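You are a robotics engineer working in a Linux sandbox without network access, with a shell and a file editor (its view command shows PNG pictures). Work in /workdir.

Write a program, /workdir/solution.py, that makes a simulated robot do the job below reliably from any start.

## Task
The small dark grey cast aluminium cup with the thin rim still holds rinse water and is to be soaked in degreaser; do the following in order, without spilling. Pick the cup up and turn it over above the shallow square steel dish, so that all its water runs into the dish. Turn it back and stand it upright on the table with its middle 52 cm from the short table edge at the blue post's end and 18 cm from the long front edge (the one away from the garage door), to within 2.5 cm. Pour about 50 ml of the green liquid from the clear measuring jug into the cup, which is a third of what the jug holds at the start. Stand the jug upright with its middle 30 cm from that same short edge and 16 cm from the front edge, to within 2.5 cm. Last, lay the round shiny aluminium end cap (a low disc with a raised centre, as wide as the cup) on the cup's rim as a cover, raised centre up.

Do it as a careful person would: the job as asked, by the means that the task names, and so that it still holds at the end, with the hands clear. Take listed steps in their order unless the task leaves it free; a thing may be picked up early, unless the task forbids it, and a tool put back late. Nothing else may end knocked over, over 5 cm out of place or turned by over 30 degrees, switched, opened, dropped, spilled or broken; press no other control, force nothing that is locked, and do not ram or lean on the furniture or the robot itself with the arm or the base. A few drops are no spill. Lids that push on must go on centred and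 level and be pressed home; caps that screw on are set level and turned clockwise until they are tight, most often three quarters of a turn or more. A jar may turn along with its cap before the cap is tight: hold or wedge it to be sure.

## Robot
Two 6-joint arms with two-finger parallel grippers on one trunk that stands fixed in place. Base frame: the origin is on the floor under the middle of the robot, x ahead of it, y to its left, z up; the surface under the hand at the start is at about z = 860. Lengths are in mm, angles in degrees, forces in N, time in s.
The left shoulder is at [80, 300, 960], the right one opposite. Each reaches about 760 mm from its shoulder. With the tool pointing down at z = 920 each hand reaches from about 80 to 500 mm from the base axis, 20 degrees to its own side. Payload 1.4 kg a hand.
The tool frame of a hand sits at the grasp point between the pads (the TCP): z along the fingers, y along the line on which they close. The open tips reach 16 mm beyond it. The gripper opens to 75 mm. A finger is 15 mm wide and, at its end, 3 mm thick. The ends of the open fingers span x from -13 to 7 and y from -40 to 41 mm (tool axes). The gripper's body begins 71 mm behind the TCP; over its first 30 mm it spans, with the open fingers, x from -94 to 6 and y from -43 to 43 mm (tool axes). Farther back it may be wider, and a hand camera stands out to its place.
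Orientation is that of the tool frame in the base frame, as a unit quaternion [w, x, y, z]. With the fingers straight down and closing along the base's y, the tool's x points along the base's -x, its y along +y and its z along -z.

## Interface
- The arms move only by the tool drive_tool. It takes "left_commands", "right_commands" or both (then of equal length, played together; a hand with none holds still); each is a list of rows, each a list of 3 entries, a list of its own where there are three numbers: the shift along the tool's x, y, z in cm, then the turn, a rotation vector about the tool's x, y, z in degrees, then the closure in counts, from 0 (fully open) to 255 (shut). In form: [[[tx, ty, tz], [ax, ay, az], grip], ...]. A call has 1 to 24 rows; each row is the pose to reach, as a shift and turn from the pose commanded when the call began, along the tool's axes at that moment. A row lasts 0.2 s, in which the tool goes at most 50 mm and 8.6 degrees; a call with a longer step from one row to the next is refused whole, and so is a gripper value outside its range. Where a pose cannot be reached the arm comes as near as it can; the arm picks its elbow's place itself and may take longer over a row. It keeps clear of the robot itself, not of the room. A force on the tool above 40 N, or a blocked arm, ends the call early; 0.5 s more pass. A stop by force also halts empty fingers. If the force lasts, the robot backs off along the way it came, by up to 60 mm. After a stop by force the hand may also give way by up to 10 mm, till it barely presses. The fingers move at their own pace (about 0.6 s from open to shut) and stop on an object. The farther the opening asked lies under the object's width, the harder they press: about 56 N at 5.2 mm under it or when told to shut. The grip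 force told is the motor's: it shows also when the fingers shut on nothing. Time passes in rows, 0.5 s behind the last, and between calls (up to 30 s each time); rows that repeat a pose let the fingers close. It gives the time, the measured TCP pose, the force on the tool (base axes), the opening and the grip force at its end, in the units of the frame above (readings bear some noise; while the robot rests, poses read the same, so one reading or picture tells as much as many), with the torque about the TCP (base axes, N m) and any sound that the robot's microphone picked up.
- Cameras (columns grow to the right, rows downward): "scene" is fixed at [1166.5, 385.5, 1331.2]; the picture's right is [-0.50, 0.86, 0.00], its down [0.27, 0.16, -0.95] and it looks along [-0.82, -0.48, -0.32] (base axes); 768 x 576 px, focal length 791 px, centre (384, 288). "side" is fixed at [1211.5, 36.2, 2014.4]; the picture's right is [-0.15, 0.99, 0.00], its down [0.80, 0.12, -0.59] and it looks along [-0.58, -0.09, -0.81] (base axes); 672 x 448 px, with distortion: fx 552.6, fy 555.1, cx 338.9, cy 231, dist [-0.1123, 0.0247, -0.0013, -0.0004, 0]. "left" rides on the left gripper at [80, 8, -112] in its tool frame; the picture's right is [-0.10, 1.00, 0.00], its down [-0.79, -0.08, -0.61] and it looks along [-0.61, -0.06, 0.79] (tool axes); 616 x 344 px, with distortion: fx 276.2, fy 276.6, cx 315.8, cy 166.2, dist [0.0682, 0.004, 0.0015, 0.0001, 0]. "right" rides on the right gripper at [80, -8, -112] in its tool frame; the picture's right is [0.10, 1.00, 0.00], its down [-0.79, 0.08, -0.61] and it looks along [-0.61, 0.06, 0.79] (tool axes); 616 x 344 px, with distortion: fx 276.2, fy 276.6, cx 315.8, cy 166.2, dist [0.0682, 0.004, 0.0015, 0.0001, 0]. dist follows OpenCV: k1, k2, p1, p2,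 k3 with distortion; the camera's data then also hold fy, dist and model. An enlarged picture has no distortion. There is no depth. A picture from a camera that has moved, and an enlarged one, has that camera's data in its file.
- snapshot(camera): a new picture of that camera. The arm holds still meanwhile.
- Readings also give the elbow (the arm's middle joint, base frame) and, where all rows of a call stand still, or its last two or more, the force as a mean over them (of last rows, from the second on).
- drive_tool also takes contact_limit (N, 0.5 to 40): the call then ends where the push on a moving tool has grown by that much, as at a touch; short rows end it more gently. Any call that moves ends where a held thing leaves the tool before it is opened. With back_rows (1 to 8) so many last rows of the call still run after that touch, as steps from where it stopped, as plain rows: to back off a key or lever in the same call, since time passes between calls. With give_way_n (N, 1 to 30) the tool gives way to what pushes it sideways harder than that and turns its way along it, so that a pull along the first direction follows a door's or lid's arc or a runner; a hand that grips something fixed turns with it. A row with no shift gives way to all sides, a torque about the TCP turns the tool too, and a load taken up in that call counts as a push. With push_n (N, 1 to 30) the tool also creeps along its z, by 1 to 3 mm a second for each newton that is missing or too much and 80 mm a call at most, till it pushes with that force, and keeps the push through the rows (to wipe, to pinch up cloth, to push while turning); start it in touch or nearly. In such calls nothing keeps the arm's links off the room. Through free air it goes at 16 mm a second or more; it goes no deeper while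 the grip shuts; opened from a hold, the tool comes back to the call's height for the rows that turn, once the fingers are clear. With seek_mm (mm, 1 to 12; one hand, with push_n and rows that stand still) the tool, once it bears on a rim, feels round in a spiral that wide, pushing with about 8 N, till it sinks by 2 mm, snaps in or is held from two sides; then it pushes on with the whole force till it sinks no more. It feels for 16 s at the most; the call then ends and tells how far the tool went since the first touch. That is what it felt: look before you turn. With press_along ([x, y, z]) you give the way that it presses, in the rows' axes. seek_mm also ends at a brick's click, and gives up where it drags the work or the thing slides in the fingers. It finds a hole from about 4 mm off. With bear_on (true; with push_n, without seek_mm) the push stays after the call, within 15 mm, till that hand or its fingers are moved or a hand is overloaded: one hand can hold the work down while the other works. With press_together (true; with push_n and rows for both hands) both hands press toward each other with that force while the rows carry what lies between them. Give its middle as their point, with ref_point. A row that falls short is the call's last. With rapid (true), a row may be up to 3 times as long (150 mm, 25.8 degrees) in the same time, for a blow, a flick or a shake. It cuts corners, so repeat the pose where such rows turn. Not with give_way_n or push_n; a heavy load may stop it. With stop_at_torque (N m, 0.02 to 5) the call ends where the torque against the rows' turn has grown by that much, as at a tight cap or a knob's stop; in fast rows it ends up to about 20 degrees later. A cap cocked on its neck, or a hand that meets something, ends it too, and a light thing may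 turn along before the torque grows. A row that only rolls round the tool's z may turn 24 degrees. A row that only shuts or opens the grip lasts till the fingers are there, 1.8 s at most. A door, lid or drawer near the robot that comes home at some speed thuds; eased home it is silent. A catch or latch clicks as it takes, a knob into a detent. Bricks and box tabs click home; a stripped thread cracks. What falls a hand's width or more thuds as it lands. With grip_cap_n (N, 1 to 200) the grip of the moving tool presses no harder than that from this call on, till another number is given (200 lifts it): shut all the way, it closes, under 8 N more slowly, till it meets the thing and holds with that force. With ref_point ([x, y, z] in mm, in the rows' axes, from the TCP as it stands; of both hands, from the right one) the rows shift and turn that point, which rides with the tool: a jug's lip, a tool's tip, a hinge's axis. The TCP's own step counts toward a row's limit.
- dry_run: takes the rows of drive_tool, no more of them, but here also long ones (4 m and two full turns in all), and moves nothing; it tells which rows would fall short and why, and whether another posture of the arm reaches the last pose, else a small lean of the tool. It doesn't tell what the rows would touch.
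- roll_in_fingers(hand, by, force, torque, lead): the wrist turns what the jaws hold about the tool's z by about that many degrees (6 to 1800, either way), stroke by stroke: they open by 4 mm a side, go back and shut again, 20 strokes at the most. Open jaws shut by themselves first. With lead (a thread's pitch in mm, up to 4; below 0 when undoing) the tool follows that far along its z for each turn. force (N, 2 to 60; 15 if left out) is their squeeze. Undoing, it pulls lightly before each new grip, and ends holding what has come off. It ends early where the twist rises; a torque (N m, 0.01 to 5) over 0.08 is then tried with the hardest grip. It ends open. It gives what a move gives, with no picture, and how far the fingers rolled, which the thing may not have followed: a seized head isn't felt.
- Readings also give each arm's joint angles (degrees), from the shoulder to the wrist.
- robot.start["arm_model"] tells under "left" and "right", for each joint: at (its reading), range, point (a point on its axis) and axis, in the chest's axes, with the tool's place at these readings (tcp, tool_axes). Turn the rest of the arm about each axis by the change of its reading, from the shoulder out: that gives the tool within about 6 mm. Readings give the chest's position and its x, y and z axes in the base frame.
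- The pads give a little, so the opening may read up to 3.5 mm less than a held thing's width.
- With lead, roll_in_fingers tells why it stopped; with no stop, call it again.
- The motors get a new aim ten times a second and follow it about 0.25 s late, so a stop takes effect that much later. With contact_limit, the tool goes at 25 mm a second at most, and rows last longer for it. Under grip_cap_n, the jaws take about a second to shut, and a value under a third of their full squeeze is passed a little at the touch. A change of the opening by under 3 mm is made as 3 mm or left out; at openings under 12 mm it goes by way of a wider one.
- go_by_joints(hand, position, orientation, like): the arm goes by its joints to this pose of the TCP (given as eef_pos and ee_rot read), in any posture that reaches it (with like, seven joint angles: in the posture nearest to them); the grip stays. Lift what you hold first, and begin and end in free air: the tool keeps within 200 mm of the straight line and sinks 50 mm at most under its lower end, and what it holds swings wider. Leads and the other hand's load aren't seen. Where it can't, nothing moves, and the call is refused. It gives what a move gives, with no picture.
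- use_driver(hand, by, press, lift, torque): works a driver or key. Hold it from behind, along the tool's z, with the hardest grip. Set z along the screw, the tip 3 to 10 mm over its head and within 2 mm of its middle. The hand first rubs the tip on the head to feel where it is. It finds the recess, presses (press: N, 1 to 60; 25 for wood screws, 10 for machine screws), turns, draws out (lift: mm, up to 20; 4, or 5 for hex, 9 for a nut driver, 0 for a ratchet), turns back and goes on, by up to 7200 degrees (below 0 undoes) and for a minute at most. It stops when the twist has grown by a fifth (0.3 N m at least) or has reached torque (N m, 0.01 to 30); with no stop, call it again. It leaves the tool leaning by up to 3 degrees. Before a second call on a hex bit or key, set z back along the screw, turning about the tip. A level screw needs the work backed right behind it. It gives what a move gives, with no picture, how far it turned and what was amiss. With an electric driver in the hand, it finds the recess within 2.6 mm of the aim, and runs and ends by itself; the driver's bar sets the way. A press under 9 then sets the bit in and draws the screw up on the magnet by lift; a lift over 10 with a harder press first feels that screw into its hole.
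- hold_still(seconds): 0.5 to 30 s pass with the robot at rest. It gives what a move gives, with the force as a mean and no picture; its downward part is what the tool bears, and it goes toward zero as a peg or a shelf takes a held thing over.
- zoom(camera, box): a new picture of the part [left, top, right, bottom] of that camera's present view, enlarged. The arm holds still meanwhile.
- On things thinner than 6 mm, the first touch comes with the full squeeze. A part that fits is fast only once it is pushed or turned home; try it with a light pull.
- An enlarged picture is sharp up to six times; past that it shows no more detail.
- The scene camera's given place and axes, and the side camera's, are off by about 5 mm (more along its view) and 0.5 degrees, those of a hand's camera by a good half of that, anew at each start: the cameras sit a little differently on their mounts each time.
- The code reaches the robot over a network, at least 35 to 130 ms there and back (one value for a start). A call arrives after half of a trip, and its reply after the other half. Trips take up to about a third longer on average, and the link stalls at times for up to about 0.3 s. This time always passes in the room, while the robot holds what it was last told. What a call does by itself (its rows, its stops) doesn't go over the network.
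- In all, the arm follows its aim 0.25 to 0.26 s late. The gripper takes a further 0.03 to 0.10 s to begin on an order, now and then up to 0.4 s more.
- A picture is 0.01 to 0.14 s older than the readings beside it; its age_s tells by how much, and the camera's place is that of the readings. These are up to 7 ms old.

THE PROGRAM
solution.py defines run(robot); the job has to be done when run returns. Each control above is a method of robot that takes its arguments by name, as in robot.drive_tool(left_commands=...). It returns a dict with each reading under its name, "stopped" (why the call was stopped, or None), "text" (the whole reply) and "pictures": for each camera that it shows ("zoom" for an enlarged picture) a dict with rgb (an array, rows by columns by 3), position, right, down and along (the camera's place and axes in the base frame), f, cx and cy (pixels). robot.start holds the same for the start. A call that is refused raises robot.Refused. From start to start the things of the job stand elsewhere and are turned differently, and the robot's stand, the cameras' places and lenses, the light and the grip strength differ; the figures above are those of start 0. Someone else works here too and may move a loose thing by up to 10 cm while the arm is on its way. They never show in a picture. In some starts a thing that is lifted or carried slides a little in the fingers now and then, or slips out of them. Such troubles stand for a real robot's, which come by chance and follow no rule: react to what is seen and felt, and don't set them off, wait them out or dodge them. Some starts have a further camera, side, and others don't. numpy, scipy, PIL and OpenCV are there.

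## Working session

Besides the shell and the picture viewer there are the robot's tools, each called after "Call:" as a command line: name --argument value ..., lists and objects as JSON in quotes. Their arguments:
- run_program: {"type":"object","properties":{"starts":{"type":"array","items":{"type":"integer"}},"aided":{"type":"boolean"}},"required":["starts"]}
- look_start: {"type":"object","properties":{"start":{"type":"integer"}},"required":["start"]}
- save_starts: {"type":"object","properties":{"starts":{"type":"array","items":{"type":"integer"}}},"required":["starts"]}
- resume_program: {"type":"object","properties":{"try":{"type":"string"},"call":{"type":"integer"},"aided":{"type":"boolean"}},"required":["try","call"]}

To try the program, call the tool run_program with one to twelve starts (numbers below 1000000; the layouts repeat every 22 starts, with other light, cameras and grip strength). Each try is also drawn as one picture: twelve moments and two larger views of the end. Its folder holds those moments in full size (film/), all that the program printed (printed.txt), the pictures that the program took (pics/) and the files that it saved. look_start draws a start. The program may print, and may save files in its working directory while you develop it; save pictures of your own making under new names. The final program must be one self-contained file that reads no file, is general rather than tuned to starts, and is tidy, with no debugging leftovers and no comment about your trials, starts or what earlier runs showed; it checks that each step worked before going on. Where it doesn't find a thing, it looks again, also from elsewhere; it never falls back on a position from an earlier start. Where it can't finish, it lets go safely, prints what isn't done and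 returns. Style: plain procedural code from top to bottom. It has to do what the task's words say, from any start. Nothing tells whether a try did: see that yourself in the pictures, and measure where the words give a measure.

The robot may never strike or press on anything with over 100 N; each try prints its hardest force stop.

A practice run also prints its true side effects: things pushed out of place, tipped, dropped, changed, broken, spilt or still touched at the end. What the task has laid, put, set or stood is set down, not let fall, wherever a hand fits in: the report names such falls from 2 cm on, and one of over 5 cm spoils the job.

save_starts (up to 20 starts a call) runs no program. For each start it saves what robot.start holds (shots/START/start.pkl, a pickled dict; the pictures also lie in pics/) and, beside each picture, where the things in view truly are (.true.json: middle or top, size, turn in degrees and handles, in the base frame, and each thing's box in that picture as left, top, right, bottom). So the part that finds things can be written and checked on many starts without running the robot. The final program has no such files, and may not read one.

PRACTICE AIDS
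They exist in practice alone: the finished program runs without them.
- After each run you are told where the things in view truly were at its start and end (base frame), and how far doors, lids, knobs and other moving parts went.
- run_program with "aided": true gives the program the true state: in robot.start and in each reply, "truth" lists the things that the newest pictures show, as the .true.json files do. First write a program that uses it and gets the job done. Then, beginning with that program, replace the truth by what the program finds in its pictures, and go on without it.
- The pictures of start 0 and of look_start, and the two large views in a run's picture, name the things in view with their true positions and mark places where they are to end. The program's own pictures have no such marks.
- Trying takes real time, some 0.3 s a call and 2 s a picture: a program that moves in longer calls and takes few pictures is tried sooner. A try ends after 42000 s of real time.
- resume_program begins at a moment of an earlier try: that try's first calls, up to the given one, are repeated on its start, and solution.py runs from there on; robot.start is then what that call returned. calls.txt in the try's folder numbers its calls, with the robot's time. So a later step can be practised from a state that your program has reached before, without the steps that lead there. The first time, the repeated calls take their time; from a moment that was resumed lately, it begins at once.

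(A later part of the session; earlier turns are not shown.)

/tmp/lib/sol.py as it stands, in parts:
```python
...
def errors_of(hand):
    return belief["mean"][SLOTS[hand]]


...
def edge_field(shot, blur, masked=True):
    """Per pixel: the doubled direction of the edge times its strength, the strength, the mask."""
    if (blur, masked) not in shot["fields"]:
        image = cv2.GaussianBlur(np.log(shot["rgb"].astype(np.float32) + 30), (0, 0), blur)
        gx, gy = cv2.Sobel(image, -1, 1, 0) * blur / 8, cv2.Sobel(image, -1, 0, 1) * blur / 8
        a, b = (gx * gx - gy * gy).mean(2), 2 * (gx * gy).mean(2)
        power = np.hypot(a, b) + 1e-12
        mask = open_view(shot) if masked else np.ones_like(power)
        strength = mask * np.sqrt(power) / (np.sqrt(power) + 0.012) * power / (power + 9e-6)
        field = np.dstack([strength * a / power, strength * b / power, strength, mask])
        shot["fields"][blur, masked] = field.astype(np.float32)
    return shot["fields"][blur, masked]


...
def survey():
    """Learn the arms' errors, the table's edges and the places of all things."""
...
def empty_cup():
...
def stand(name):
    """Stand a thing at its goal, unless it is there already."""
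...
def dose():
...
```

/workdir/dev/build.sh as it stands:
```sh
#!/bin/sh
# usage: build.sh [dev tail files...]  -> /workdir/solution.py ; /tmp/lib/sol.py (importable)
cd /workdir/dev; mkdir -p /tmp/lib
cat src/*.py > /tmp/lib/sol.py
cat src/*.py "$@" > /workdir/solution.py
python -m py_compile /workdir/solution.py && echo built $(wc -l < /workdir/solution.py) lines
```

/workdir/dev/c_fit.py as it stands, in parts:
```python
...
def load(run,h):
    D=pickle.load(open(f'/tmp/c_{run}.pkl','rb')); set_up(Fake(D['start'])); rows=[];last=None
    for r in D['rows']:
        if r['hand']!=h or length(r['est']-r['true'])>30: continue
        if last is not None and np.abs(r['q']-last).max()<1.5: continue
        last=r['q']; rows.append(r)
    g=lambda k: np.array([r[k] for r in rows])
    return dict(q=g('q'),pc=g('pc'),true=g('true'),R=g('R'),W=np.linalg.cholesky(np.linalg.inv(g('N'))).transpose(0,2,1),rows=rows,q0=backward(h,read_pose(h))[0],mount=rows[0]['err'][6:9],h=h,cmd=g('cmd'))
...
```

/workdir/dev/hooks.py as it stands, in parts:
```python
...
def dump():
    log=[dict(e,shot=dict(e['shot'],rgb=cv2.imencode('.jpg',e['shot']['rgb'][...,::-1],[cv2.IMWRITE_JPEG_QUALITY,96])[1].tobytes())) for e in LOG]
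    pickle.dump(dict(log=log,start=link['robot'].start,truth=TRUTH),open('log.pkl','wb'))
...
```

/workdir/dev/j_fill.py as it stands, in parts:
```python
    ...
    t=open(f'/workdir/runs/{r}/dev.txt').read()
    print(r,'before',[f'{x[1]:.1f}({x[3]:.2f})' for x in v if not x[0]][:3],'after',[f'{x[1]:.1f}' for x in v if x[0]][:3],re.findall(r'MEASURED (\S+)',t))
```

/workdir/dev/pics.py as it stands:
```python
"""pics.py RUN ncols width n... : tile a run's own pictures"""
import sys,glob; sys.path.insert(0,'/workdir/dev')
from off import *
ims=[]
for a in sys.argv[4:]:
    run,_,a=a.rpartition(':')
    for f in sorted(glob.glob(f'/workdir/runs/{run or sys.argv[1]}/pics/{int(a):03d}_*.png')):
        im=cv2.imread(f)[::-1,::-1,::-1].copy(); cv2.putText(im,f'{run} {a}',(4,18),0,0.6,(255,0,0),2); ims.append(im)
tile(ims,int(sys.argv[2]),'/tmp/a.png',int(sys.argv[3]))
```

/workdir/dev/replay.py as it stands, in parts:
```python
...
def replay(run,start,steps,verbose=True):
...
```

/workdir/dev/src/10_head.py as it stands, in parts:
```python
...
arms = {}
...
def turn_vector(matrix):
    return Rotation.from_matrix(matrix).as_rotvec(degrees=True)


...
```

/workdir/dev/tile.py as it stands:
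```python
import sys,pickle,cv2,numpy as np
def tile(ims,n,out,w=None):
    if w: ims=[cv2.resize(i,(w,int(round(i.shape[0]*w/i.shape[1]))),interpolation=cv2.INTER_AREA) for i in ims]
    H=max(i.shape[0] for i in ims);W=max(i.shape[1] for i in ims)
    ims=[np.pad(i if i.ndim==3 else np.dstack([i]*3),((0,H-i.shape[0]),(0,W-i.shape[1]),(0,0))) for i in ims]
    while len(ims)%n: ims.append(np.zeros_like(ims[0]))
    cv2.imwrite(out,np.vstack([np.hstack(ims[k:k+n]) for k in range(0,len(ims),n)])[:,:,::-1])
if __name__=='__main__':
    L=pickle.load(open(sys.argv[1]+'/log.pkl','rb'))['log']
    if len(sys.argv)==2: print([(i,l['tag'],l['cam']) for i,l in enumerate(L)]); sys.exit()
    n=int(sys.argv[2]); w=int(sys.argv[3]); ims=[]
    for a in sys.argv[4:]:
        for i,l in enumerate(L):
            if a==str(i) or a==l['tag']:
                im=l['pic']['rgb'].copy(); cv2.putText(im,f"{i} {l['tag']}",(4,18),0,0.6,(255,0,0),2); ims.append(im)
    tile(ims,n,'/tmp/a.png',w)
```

```bash
cd /workdir; cat dev/src/50*; cat runs/035_start115/printed.txt; ls runs/035_start115; tail -5 runs/035_start115/calls.txt
```

```text
# ---------------------------------------------------------------- picking up and setting down

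def held_pose(hand):
    return compose(true_pose(hand), arms[hand]["load"][1])


def holding(hand, pose):
    """The tool's pose that brings the held thing to a pose."""
    return compose(pose, inverse(arms[hand]["load"][1]))


def resting(hand, foot, upright):
    """The tool's pose that brings the held thing down on a spot, leaning if the arm's reach needs it."""
    name, seat = arms[hand]["load"]
    axes = pitched(hand, holding(hand, (foot, upright)), MOST_LEAN)[1] @ seat[1]
    return holding(hand, (foot + SOLIDS[name][0][2] * length(axes[:2, 2]) * Z, axes))


def in_fingers(hand):
    least, most = HELD[arms[hand]["load"][0]]
    return least < opening(hand) < most


def check_seat(hand):
    """Measure how the held thing sits in the fingers, and tell whether it is still held well.

    The jug is seen by the other hand's camera.
    """
    arm = arms[hand]
    name = arm["load"][0]
    if not in_fingers(hand):
        raise Trouble(f"the {name} is not between the fingers")
    shot = look(OTHER[hand] if name == "jug" else hand)
    outline, doubt = OUTLINES[name], np.array(SEAT_DOUBT[name])
    firm, pivot = compose(true_pose(hand), arm["firm seat"]), inverse(arm["firm seat"])[0]
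    slide = LIKELY_SLIDE[name] * np.eye(6)[2]
    slid = fit(shot, outline, shifted(held_pose(hand), -slide[:3]), 3 * doubt + slide, 2000, pivot=pivot)[0]
    close = enlarge(shot, np.vstack([hull_points(name, firm), hull_points(name, slid)]), 12)
    firm, slid = (fit(close, outline, pose, doubt, 2000, pivot=pivot) for pose in (firm, slid))
    has_slid = slid[1] > firm[1] + 0.07
    pose, quality, seen = slid if has_slid else firm
    if quality < GOOD_FIT[name] or seen < LEAST_SEEN:
        return False
    arm["load"] = name, compose(inverse(true_pose(hand)), pose)
    if has_slid:
        arm["firm seat"] = arm["load"][1]
    return abs(inverse(arm["load"][1])[0][2] - arm["grip height"]) < MOST_SLIDE[name]


def grasp_on(name, pitch):
    """The tool's pose in the thing's own frame when it grips it."""
    axes = tool_axes(-94 if name == "jug" else 0, pitch)
    if name == "cap":
        return np.array([1, 0, CAP_FLANGE]) - apply(axes, [7, 0, 16]), axes
    return np.broadcast_to([-95.0, -4, 72] if name == "jug" else [3.0, 0, 36], axes.shape[:-1]), axes


def ease(hand, name, pose, skip, backs):
    """How much room the hand has on its straight way to a pose, in the joints and on the table.

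    The cap needs a steady hand, and so more room in the joints.
    """
    rooms = []
    for back in backs:
        near = pitched(hand, shifted(pose, 8 * Z - back * pose[1][..., 2]), MOST_LEAN)
        spare = joints_for(hand, near)[1] * (0.5 if name == "cap" else 1.5)
        lean = np.abs(tilt_of(near[1]) - tilt_of(pose[1]))
        rooms.append(np.minimum(spare, hand_gap(hand, near, WIDE[name], skip)) - 0.4 * lean)
    return np.min(rooms, axis=0)


def plan_grasp(hand, name, destination):
    """The best pitch and heading for gripping a thing that has to go to that destination."""
    pitches = np.array(PITCHES[name], float)[:, None]
    sides = np.arange(-45.0, 46, 5)
    grasp = grasp_on(name, pitches + 0 * sides)
    facing = bearing(hand, foot_of(name)) + sides if name != "jug" else headings[name] + 0 * sides
    room = ease(hand, name, compose((foot_of(name), about(Z, facing)), grasp), (name,), (0, 40, 80, 120))
    facing_there = bearing(hand, destination) + sides + (90 if name == "jug" else 0)
    there = compose((destination, about(Z, facing_there)), grasp)
    room = np.minimum(room, ease(hand, name, there, (name, "cup"), (0, 40)).max(1)[:, None])
    merit = np.minimum(room, 14) - 0.05 * np.abs(sides) - 0.1 * np.abs(pitches - pitches[0])
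    row, column = np.unravel_index(merit.argmax(), merit.shape)
    if room[row, column] < -3:
        raise Trouble(f"there is no room to grip the {name}")
    return pitches[row, 0], facing[column]


def watch_jug(foot):
    watch("right", foot + 80 * Z, 95, 35, 400, keep_off=room_taken("left", true_pose("left")))


def pick_up(hand, name, destination):
    pitch, facing = plan_grasp(hand, name, destination)
    grasp = grasp_on(name, pitch)
    set_grip(hand, WIDE[name])
    for back in (120, 55, 0):
        upright = about(Z, headings[name] if name == "jug" else facing)
        tool = compose((foot_of(name), upright), grasp)
        pose = shifted(tool, 10 * Z * (name == "cap") - back * tool[1][:, 2])
        if back == 120:
            travel(hand, pose)
        else:
            go_straight(hand, pose, 0.5)
        settle(hand)
        if (back or name != "jug") and not sight(hand, name):
            raise Trouble(f"the {name} is not where it was")
    if name == "cap":
        set_grip(hand, 54)
        go_straight(hand, compose((foot_of(name) - 6 * Z, upright), grasp), 0.1)
    set_grip(hand, 0)
    seat = compose(inverse(true_pose(hand)), (foot_of(name), upright))
    arms[hand].update({"load": (name, seat), "firm seat": seat, "grip height": grasp[0][2]})
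    if not in_fingers(hand):
        raise Trouble(f"the fingers have missed the {name}")
    if name == "jug":
        watch_jug(foot_of(name))
    elif check_seat(hand):
        arms[hand]["firm seat"] = arms[hand]["load"][1]
    go_straight(hand, shifted(true_pose(hand), (CARRY_ROOM[name] + 2) * Z), 0.2)
    loosen(hand, LOAD_DOUBT[name] * np.array([0, 0.3, 0.3, 1, 1, 1, 0, 0, 0, 0, 0, 0]))
    settle(hand)
    if not check_seat(hand):
        lower(hand, foot_of(name), upright)
        raise Trouble(f"the {name} has not come up well with the fingers")


def plan_landing(hand, foot, skip=()):
    """The axes with which the held thing is best set down there."""
    name = arms[hand]["load"][0]
    sides = np.arange(-45.0, 46, 5)
    facing = sides + (headings[name] if name == "jug" else bearing(hand, foot))
    room = ease(hand, name, holding(hand, (foot, about(Z, facing))), skip, (0, 40, 80))
    return about(Z, facing[(np.minimum(room, 14) - 0.05 * np.abs(sides)).argmax()])


def free_spot(name, wished, most):
    """The place nearest to a wished one, and at most so far off, where a thing has room to stand."""
    offsets = np.vstack([reach * level(np.arange(0.0, 360, 30)) for reach in np.linspace(0, most, 7)])
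    room = gap_to_things((wished + offsets)[:, None], SOLIDS[name][0][2], (name,))
    room = np.minimum(room, wished[0] + offsets[:, 0] - foot_of("corner")[0] - 70)
    best = (np.minimum(room, 30) - 10 * length(offsets) / most).argmax()
    if room[best] < 3:
        raise Trouble(f"there is no room to stand the {name}")
    return wished + offsets[best]


def let_go(hand):
    name, pose = arms[hand]["load"][0], held_pose(hand)
    arms[hand].update(load=None, way=None)
    if name == "cap":
        progress["cap raised"] = HEIGHT["cup"] * (length((pose[0] - foot_of("cup"))[:2]) < 30)
    set_grip(hand, min(opening(hand) + 5, 75))
    if name == "cap":
        go_straight(hand, shifted(aimed_pose(hand), 22 * Z), 0.2)
    set_grip(hand, WIDE[name])
    forget(name, pose[0])
    headings[name] = azimuth_of(pose[1][:, 0])
    back_off(hand)


def back_off(hand):
    tool = aimed_pose(hand)
    go_straight(hand, shifted(tool, 4 * Z - 60 * tool[1][:, 2]), 0.4)


def lower(hand, foot, upright):
    go_straight(hand, resting(hand, foot - 4 * Z, upright), 0.08)
    relax(hand)
    let_go(hand)


def set_down(hand, foot):
    name = arms[hand]["load"][0]
    upright = plan_landing(hand, foot)
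    travel(hand, resting(hand, foot + (CARRY_ROOM[name] + 4) * Z, upright), CARRY_PACE)
    if name == "jug":
        watch_jug(foot)
    check_seat(hand)
    go_straight(hand, resting(hand, foot + 10 * Z, upright), 0.2)
    settle(hand)
    check_seat(hand)
    lower(hand, foot, upright)
Done. The cup holds about 67 ml.
calls.txt
film
film.png
pics
printed.txt
solution.py
297 542.3 s zoom
298 543.0 s snapshot
299 543.2 s zoom
300 547.3 s drive_tool
301 551.6 s drive_tool
```

```bash
cd /workdir; python dev/pics.py 035_start115 2 700 204 205 248 249; cat dev/off.py; ls shots | tail -20; for i in $(seq 112 123); do echo $i $(tail -1 runs/035_start$i/calls.txt) $(ls runs/035_start$i/pics/*.png | wc -l) $(tail -1 runs/035_start$i/printed.txt); done
```

```text
"""offline helpers: replay logged pictures through the solution's perception"""
import sys,pickle,time; sys.path[:0]=['/tmp/lib','/workdir/dev']
import sol; from sol import *
from tile import tile
np.set_printoptions(suppress=True,linewidth=200,precision=2)
NAMES=dict(cup='cast filter bowl',dish='square weighing dish',jug='measuring jug',cap='round bearing end cap',tab='table front strip')
class Fake:
    def __init__(s,start): s.start=start
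def tpose(T,n):
    t=T[NAMES[n]]; p=np.array(t['centre'],float); p[2]=860; yaw=t['yaw']+(180 if n=='jug' else 0)
    if n=='jug': p+=15*level(float(yaw))
    return p,about(Z,yaw)
def tcorner(T): t=T[NAMES['tab']]['top']; return np.array([t[0]-135,t[1]+790])
def old(run,s):
    D=pickle.load(open(f'/workdir/runs/{run}_start{s}/log.pkl','rb')); set_up(Fake(D['start'])); out=[]
    for l in D['log']:
        if l['cam'] in HANDS:
            h=l['cam']; out.append(dict(l['pic'],hand=h,tool=compose(camera_pose(l['pic']),inverse(arms[h]['mount'])),opening=l['read'][h+'_opening'],fields={},**{'other arm':(np.zeros((0,3)),np.zeros(0))},tag=l['tag'],box=l['box']))
    return D,out
def drawn(shot,items,scale=1,mask=False):
    im=shot['rgb'].copy()
    if mask: im[open_view(shot)<0.5,2]=160
    im=cv2.resize(im,None,fx=scale,fy=scale,interpolation=cv2.INTER_CUBIC)
    for shape,pose in items:
        L=shape(compose(inverse(pose),eye_pose(shot))[0])
        for u,v in project(shot,pose[0]+L[:,:3]@pose[1].T)*scale:
            if abs(u)<1e4 and abs(v)<1e4: cv2.circle(im,(int(u),int(v)),1,(255,0,0),-1)
    return im
27
28
29
3
30
31
32
33
34
35
36
37
38
39
4
5
6
7
8
9
112 267 462.1 s drive_tool 110 Done. The cup holds about 55 ml.
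113 251 451.6 s drive_tool 106 Done. The cup holds about 50 ml.
114 291 513.2 s drive_tool 120 Done. The cup holds about 49 ml.
115 301 551.6 s drive_tool 124 Done. The cup holds about 67 ml.
116 293 556.8 s drive_tool 120 Done. The cup holds about 54 ml.
117 368 684.1 s drive_tool 142 Done. The cup holds about 55 ml.
118 281 473.3 s drive_tool 110 Done. The cup holds about 52 ml.
119 269 481.6 s drive_tool 106 Done. The cup holds about 54 ml.
120 255 459.4 s drive_tool 106 Done. The cup holds about 52 ml.
121 261 478.6 s drive_tool 106 Done. The cup holds about 49 ml.
122 261 505.2 s drive_tool 108 Done. The cup holds about 49 ml.
123 265 472.8 s drive_tool 110 Done. The cup holds about 58 ml.
```

View /tmp/a.png

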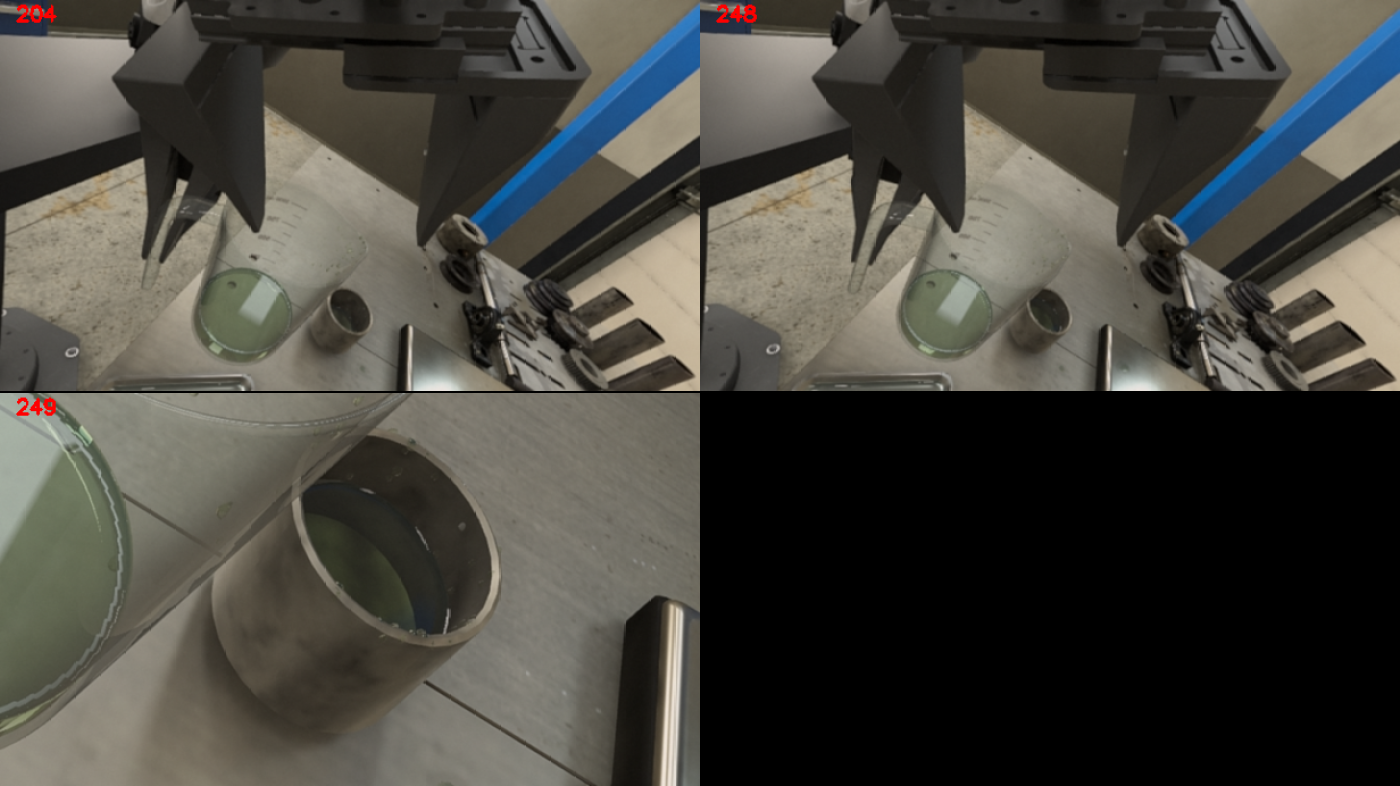

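```bash
cd /workdir; ls runs/035_start115/pics/*.png | sed 's/.*\///' | tr '\n' ' '; sed -n 165,252p runs/035_start115/calls.txt | tr '\n' ';'
```

```text
000_left.png 000_right.png 000_scene.png 000_side.png 005_left.png 007_left.png 010_left.png 012_left.png 015_right.png 017_right.png 019_right.png 022_right.png 025_left.png 026_zoom.png 030_right.png 031_zoom.png 034_right.png 035_zoom.png 038_right.png 039_zoom.png 042_right.png 043_zoom.png 047_right.png 048_zoom.png 050_right.png 051_zoom.png 054_right.png 055_zoom.png 061_right.png 062_zoom.png 069_left.png 070_zoom.png 071_right.png 072_zoom.png 082_right.png 083_zoom.png 096_right.png 097_zoom.png 103_right.png 104_zoom.png 114_right.png 115_zoom.png 118_right.png 120_zoom.png 122_right.png 123_zoom.png 126_right.png 127_zoom.png 129_left.png 130_zoom.png 136_left.png 137_zoom.png 140_left.png 141_zoom.png 153_right.png 154_zoom.png 165_right.png 166_zoom.png 169_right.png 170_zoom.png 175_right.png 176_zoom.png 183_right.png 184_zoom.png 187_right.png 188_zoom.png 193_right.png 194_zoom.png 204_right.png 206_zoom.png 208_right.png 209_zoom.png 211_right.png 212_zoom.png 219_right.png 220_zoom.png 226_right.png 227_zoom.png 232_right.png 233_zoom.png 235_right.png 236_zoom.png 248_right.png 249_zoom.png 254_right.png 255_zoom.png 259_right.png 260_zoom.png 270_left.png 271_zoom.png 275_left.png 276_zoom.png 279_right.png 280_zoom.png 282_right.png 283_zoom.png 285_right.png 286_zoom.png 290_right.png 291_zoom.png 295_right.png 296_zoom.png 298_right.png 299_zoom.png 303_right.png 304_zoom.png 308_right.png 309_zoom.png 312_right.png 313_zoom.png 315_right.png 316_zoom.png 322_left.png 323_zoom.png 324_right.png 325_zoom.png 330_left.png 331_zoom.png 332_right.png 333_zoom.png 339_left.png 340_zoom.png 341_right.png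 342_zoom.png 165 321.8 s drive_tool;166 323.9 s drive_tool;167 325.9 s drive_tool;168 328.0 s drive_tool;169 330.1 s drive_tool;170 331.2 s drive_tool;171 331.3 s snapshot;172 331.5 s zoom;173 337.9 s drive_tool;174 338.0 s snapshot;175 338.2 s zoom;176 339.5 s drive_tool;177 339.6 s snapshot;178 341.1 s zoom;179 346.7 s drive_tool;180 349.2 s drive_tool;181 351.6 s drive_tool;182 352.7 s drive_tool;183 353.7 s drive_tool;184 353.9 s snapshot;185 355.2 s zoom;186 360.3 s drive_tool;187 363.4 s drive_tool;188 364.5 s drive_tool;189 365.5 s drive_tool;190 366.6 s drive_tool;191 366.7 s snapshot;192 368.2 s zoom;193 373.4 s drive_tool;194 374.5 s drive_tool;195 375.5 s drive_tool;196 375.6 s snapshot;197 376.8 s zoom;198 380.5 s drive_tool;199 380.6 s snapshot;200 382.1 s zoom;201 387.1 s drive_tool;202 392.1 s drive_tool;203 394.2 s drive_tool;204 396.3 s drive_tool;205 398.4 s drive_tool;206 400.5 s drive_tool;207 402.6 s drive_tool;208 403.6 s drive_tool;209 404.6 s drive_tool;210 405.7 s drive_tool;211 405.8 s snapshot;212 406.0 s zoom;213 410.3 s drive_tool;214 414.2 s drive_tool;215 420.9 s drive_tool;216 421.1 s snapshot;217 422.6 s zoom;218 425.9 s drive_tool;219 427.0 s drive_tool;220 428.0 s drive_tool;221 428.2 s snapshot;222 429.5 s zoom;223 433.8 s drive_tool;224 436.3 s drive_tool;225 437.5 s drive_tool;226 439.0 s drive_tool;227 441.1 s drive_tool;228 445.2 s drive_tool;229 449.2 s drive_tool;230 454.7 s drive_tool;231 454.9 s snapshot;232 455.1 s zoom;233 459.1 s drive_tool;234 463.7 s drive_tool;235 463.8 s snapshot;236 464.0 s zoom;237 468.0 s drive_tool;238 472.5 s drive_tool;239 472.7 s snapshot;240 472.9 s zoom;241 476.9 s drive_tool;242 477.1 s snapshot;243 477.3 s zoom;244 481.0 s drive_tool;245 481.1 s snapshot;246 481.3 s zoom;247 482.9 s drive_tool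;248 484.9 s drive_tool;249 486.0 s drive_tool;250 486.1 s snapshot;251 486.3 s zoom;252 488.5 s drive_tool;
```

```bash
cd /workdir; python dev/pics.py 035_start115 3 600 206 209 249 194 236 233
```

```text
(no output)
```

View /tmp/a.png

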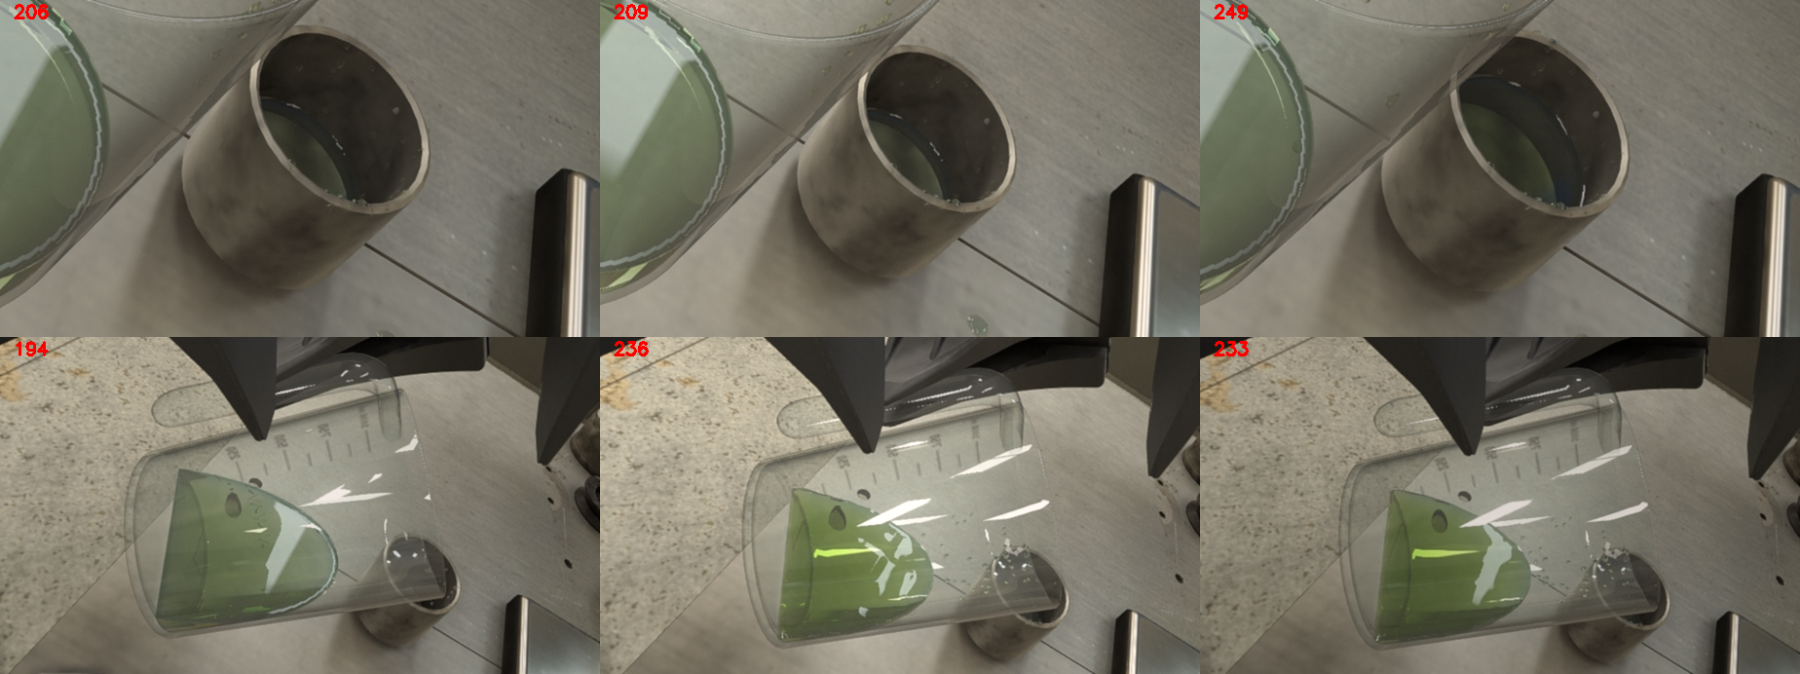

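```bash
cd /workdir/dev; ./build.sh; cat > t_dose.py <<'EOF'
from replay import *
run=sys.argv[1]; s=run.split('start')[1]
start=pickle.load(open(f'/workdir/shots/{s}/start.pkl','rb'))
_m=sol.measure_liquid
def m(h):
    r=_m(h); print(s,'MEASURED',r,flush=True); return r
sol.measure_liquid=m
_c=sol.check_seat
def c(h):
    r=_c(h)
    if h=='left':
        seat=arms[h]['load'][1]; f=arms[h]['firm seat']
        print(s,' seat',r,turn_vector(f[1].T@seat[1]),'err',errors_of('left')[:6],errors_of('right')[:6],flush=True)
    return r
sol.check_seat=c
_t=sol.tip_briskly
def t(h,w,tl):
    if h=='left': print(s,'brisk',max(tl),w['direction'],flush=True)
    return _t(h,w,tl)
sol.tip_briskly=t
REC=replay(run,start,lambda:(survey(),empty_cup(),stand('cup'),dose()),verbose=False)
print(s,progress)
EOF
(timeout 550 python t_dose.py 035_start115 > /tmp/d115.txt 2>&1 &  timeout 550 python t_dose.py 035_start114 > /tmp/d114.txt 2>&1; wait); cat /tmp/d115.txt /tmp/d114.txt
```

```text
built 1695 lines
115  seat True [0. 0. 0.] err [-0.07 -0.21 -0.08 -2.46  1.95  4.16] [ 0.54 -0.12  0.21  0.23 -1.9   2.75]
115  seat True [0.58 0.23 1.72] err [-0.07 -0.2  -0.08 -2.46  1.95  4.16] [ 0.57 -0.17  0.22  0.44 -1.66  2.95]
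115  seat True [-1.54  0.91  1.79] err [-0.07 -0.2  -0.08 -2.46  1.95  4.16] [ 0.58 -0.17  0.22  0.45 -1.62  2.96]
115  seat True [-0.98  0.92  6.13] err [-0.07 -0.2  -0.08 -2.46  1.95  4.16] [ 0.58 -0.17  0.23  0.47 -1.61  2.96]
115  seat True [-0.56 -0.18  7.83] err [-0.07 -0.2  -0.08 -2.46  1.95  4.16] [ 0.59 -0.16  0.23  0.52 -1.62  2.93]
115  seat True [-0.48 -1.66  5.54] err [-0.07 -0.2  -0.08 -2.46  1.95  4.16] [ 0.59 -0.16  0.23  0.49 -1.61  2.95]
115 brisk 74.9963768115942 29.27683766855677
115 MEASURED 30.78760800517997
115  seat True [0. 0. 0.] err [-0.08 -0.2  -0.08 -2.46  1.95  4.16] [ 0.65 -0.16  0.23  0.52 -1.52  2.78]
115  seat True [ 0.88  0.11 -0.54] err [-0.08 -0.2  -0.08 -2.46  1.95  4.16] [ 0.65 -0.16  0.24  0.55 -1.52  2.77]
115  seat True [0.98 0.38 1.1 ] err [-0.08 -0.2  -0.08 -2.46  1.95  4.16] [ 0.66 -0.16  0.24  0.56 -1.51  2.77]
115  seat True [1.39 0.31 0.23] err [-0.08 -0.2  -0.08 -2.46  1.95  4.16] [ 0.65 -0.16  0.24  0.54 -1.5   2.79]
115  seat True [ 1.43 -0.06  1.33] err [-0.08 -0.2  -0.08 -2.46  1.95  4.16] [ 0.65 -0.16  0.23  0.52 -1.5   2.8 ]
115 brisk 76.29345739030339 29.27683766855677
115 MEASURED 66.50123329118874
115 {'poured': np.float64(66.50123329118874), 'onset': np.float64(67.55542854825352)}
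114  seat True [0. 0. 0.] err [ 0.65  0.16  0.28  2.07 -2.82 -1.16] [-0.41 -0.05  0.36  1.66 -0.02 -0.25]
114  seat True [-1.89  2.    0.61] err [ 0.65  0.16  0.28  2.07 -2.82 -1.16] [-0.45 -0.1   0.34  1.54 -0.05 -0.29]
114  seat True [-2.21  3.51  5.6 ] err [ 0.65  0.16  0.28  2.07 -2.82 -1.16] [-0.45 -0.1   0.33  1.53 -0.05 -0.29]
114  seat True [-2.19  2.25  6.25] err [ 0.65  0.16  0.28  2.07 -2.82 -1.16] [-0.45 -0.1   0.33  1.53 -0.05 -0.32]
114  seat True [-2.35  1.41  7.89] err [ 0.65  0.16  0.28  2.07 -2.82 -1.16] [-0.44 -0.1   0.33  1.52 -0.04 -0.35]
114  seat True [-2.71  0.72  8.06] err [ 0.65  0.16  0.28  2.07 -2.82 -1.16] [-0.44 -0.1   0.33  1.53 -0.04 -0.34]
114 brisk 74.9963768115942 31.625208709128106
114 MEASURED 43.10265120725196
114  seat True [-2.39  1.39  6.15] err [ 0.65  0.16  0.28  2.07 -2.82 -1.16] [-0.43 -0.11  0.33  1.54 -0.1  -0.27]
114  seat True [-2.15  1.01  4.69] err [ 0.65  0.16  0.28  2.07 -2.82 -1.16] [-0.44 -0.11  0.33  1.53 -0.11 -0.25]
114  seat True [-0.75  1.17  9.47] err [ 0.65  0.16  0.28  2.07 -2.82 -1.16] [-0.43 -0.11  0.33  1.55 -0.08 -0.28]
114  seat True [-1.82 -0.58  9.61] err [ 0.65  0.16  0.28  2.07 -2.82 -1.16] [-0.43 -0.11  0.33  1.55 -0.09 -0.29]
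114  seat True [-1.88 -0.72 10.39] err [ 0.65  0.16  0.28  2.07 -2.82 -1.16] [-0.43 -0.11  0.34  1.56 -0.1  -0.28]
114 brisk 73.91373889714939 31.625208709128106
114 MEASURED 49.260172808287955
114 {'poured': np.float64(49.260172808287955), 'onset': np.float64(68.29909057736415)}
```

```bash
cd /workdir/dev; cat j_fill.py; echo ------; cat j_seat.py; echo -----; ls ../runs | sed 's/_start.*//' | uniq -c | tr '\n' ';'; ls ../runs/03*/log.pkl | wc -l; ls ../runs/02[6-9]*/log.pkl | wc -l; df -h /workdir | tail -1
```

```text
from show import *
import re,collections
C=pickle.load(open('/tmp/jc.pkl','rb')); G=collections.defaultdict(list); ims=[]
for name,e,foot,h in C:
    if 'fits' not in e: continue
    k=restore(e); pose=e['fits'][-1][1]; eye=inverse(pose)[0]; H=np.arange(10,34,0.1)
    m=np.array([support(k,ring(eye,0.987*(48.2+0.0685*z),z,80,110,250),pose,1.0)[0] for z in H])
    G[name.split(':')[0]].append((bool(progress.get('poured')),H[m.argmax()],m.max(),e['fits'][-1][2]))
for r,v in G.items():
    t=open(f'/workdir/runs/{r}/dev.txt').read()
    print(r,'before',[f'{x[1]:.1f}({x[3]:.2f})' for x in v if not x[0]][:3],'after',[f'{x[1]:.1f}' for x in v if x[0]][:3],re.findall(r'MEASURED (\S+)',t))
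------
from show import *
for run in sys.argv[1:]:
    L=loadlog(run)['log']; print(run)
    for i,e in enumerate(L):
        if e['box'] is None or not any(f[0]=='jug_outline' for f in e.get('fits',[])): continue
        k=restore(e); T=e['state']['truth'][NAMES['jug']]
        if T['tilt']>10: continue
        o=[]
        for f in e['fits']:
            p=compose(eye_pose(k),f[1]); c=p[0]+p[1]@[-15,0,72.5]
            o.append(f"{(c-T['centre']).round()} yaw {wrapped(azimuth_of(p[1][:,0])-T['yaw']-180):.0f} q {f[2]:.2f} v {f[3]:.2f}")
        ld=arms['left']['load']; 
        if ld: p=held_pose('left'); o.append(f"| prior {(p[0]+p[1]@[-15,0,72.5]-T['centre']).round()} yaw {wrapped(azimuth_of(p[1][:,0])-T['yaw']-180):.0f}")
        print(' ',i,k['hand'][0],T['centre'],T['yaw'],*o)
-----
      1 003;      3 004;      8 005;      1 006;      3 007;      3 008;      1 009;      1 010;      2 011;      3 012;      6 013;      1 014;      6 015;      6 016;      6 017;      1 018;      1 019;      1 020;      1 021;      1 022;      1 023;      1 024;      2 025;      2 026;      1 027;      3 028;      6 029;     12 030;      1 031;      4 032;     12 033;      1 034;     12 035;17
6
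/dev/vda        252G  4.9G   77G   7% /
```

Call:
save_starts --starts '[100,101,102,103,104,105,106,107,108,109,110,111]'

```text
shots/100: start.pkl, pics/000_scene.true.json, pics/000_right.true.json, pics/000_left.true.json, pics/000_side.true.json
shots/101: start.pkl, pics/000_scene.true.json, pics/000_right.true.json, pics/000_left.true.json, pics/000_side.true.json
shots/102: start.pkl, pics/000_scene.true.json, pics/000_right.true.json, pics/000_left.true.json, pics/000_side.true.json
shots/103: start.pkl, pics/000_scene.true.json, pics/000_right.true.json, pics/000_left.true.json, pics/000_side.true.json
shots/104: start.pkl, pics/000_scene.true.json, pics/000_right.true.json, pics/000_left.true.json, pics/000_side.true.json
shots/105: start.pkl, pics/000_scene.true.json, pics/000_right.true.json, pics/000_left.true.json, pics/000_side.true.json
shots/106: start.pkl, pics/000_scene.true.json, pics/000_right.true.json, pics/000_left.true.json, pics/000_side.true.json
shots/107: start.pkl, pics/000_scene.true.json, pics/000_right.true.json, pics/000_left.true.json, pics/000_side.true.json
shots/108: start.pkl, pics/000_scene.true.json, pics/000_right.true.json, pics/000_left.true.json, pics/000_side.true.json
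shots/109: start.pkl, pics/000_scene.true.json, pics/000_right.true.json, pics/000_left.true.json, pics/000_side.true.json
shots/110: start.pkl, pics/000_scene.true.json, pics/000_right.true.json, pics/000_left.true.json, pics/000_side.true.json
shots/111: start.pkl, pics/000_scene.true.json, pics/000_right.true.json, pics/000_left.true.json, pics/000_side.true.json
```

```bash
cd /workdir/dev; cat show.py; cat >> t_dose.py <<'EOF'
R=[r for r in REC if r['state']['arms']['left']['load']]
for r in R: r['shot']['rgb']=None
pickle.dump(R,open(f'/tmp/rec_{run}.pkl','wb'))
EOF
grep -h MEASURED ../runs/0{26,28,29,30,31,32}*/dev.txt | wc -l; grep -H MEASURED ../runs/0{26,28,29,30,31,32}*/dev.txt
```

```text
"""show.py RUN [ncols width sel...] : list or tile logged pictures with their fits"""
from off import *
def restore(e):
    st=e['state']; arms.clear(); arms.update(st['arms']); belief.update(st['belief']); headings.clear(); headings.update(st['headings']); link['readings']=st['readings']; progress.clear(); progress.update(st.get('progress',{}))
    return {'other arm':(np.zeros((0,3)),np.zeros(0)),**e['shot'],'fields':{}}
def loadlog(run):
    D=pickle.load(open(f'/workdir/runs/{run}/log.pkl','rb'))
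    for e in D['log']:
        if isinstance(e['shot']['rgb'],bytes): e['shot']['rgb']=cv2.imdecode(np.frombuffer(e['shot']['rgb'],np.uint8),1)[...,::-1].copy()
    return D
if __name__=='__main__':
    L=loadlog(sys.argv[1])['log']
    if len(sys.argv)==2: print(' '.join(f"{i}:{e['tag']}" for i,e in enumerate(L))); sys.exit()
    ims=[]
    for a in sys.argv[4:]:
        run,_,a=a.rpartition(':'); LL=loadlog(run)['log'] if run else L
        for i,e in enumerate(LL):
            if a==str(i) or (not a[0].isdigit() and a in e['tag']) or ('-' in a and a[0].isdigit() and int(a.split('-')[0])<=i<=int(a.split('-')[1])):
                k=restore(e); im=k['rgb'].copy()
                if 'hand' in k:
                    im=drawn(k,[(getattr(sol,f[0]),compose(eye_pose(k),f[1])) for f in e.get('fits',[]) if hasattr(sol,f[0])])[::-1,::-1].copy()
                cv2.putText(im,f"{i} {e['tag'][-28:]}",(4,18),0,0.6,(255,0,0),2); ims.append(im)
    tile(ims,int(sys.argv[2]),'/tmp/a.png',int(sys.argv[3]))
23
../runs/029_start10/dev.txt:[228 366.4] MEASURED 56.65
../runs/029_start12/dev.txt:[186 332.8] MEASURED 57.88
../runs/029_start15/dev.txt:[290 552.0] MEASURED 54.19
../runs/029_start16/dev.txt:[179 330.8] MEASURED 50.49
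../runs/029_start3/dev.txt:[184 319.0] MEASURED 51.72
../runs/029_start9/dev.txt:[180 331.9] MEASURED 50.49
../runs/030_start24/dev.txt:[184 315.9] MEASURED 54.19
../runs/030_start26/dev.txt:[171 306.6] MEASURED 45.57
../runs/030_start27/dev.txt:[183 321.2] MEASURED 52.95
../runs/030_start30/dev.txt:[174 302.4] MEASURED 51.72
../runs/030_start33/dev.txt:[182 314.8] MEASURED 48.03
../runs/030_start35/dev.txt:[180 319.5] MEASURED 48.03
../runs/030_start38/dev.txt:[177 325.4] MEASURED 41.87
../runs/030_start38/dev.txt:[224 397.1] MEASURED 54.19
../runs/030_start39/dev.txt:[387 725.3] MEASURED 48.03
../runs/030_start40/dev.txt:[173 307.7] MEASURED 46.80
../runs/030_start41/dev.txt:[184 339.3] MEASURED 44.33
../runs/030_start42/dev.txt:[184 316.8] MEASURED 52.95
../runs/030_start9/dev.txt:[253 462.5] MEASURED 49.26
../runs/032_start28/dev.txt:[188 357.7] MEASURED 46.80
../runs/032_start31/dev.txt:[178 322.9] MEASURED 45.57
../runs/032_start53/dev.txt:[191 349.4] MEASURED 45.57
../runs/032_start9/dev.txt:[179 330.6] MEASURED 52.95
```

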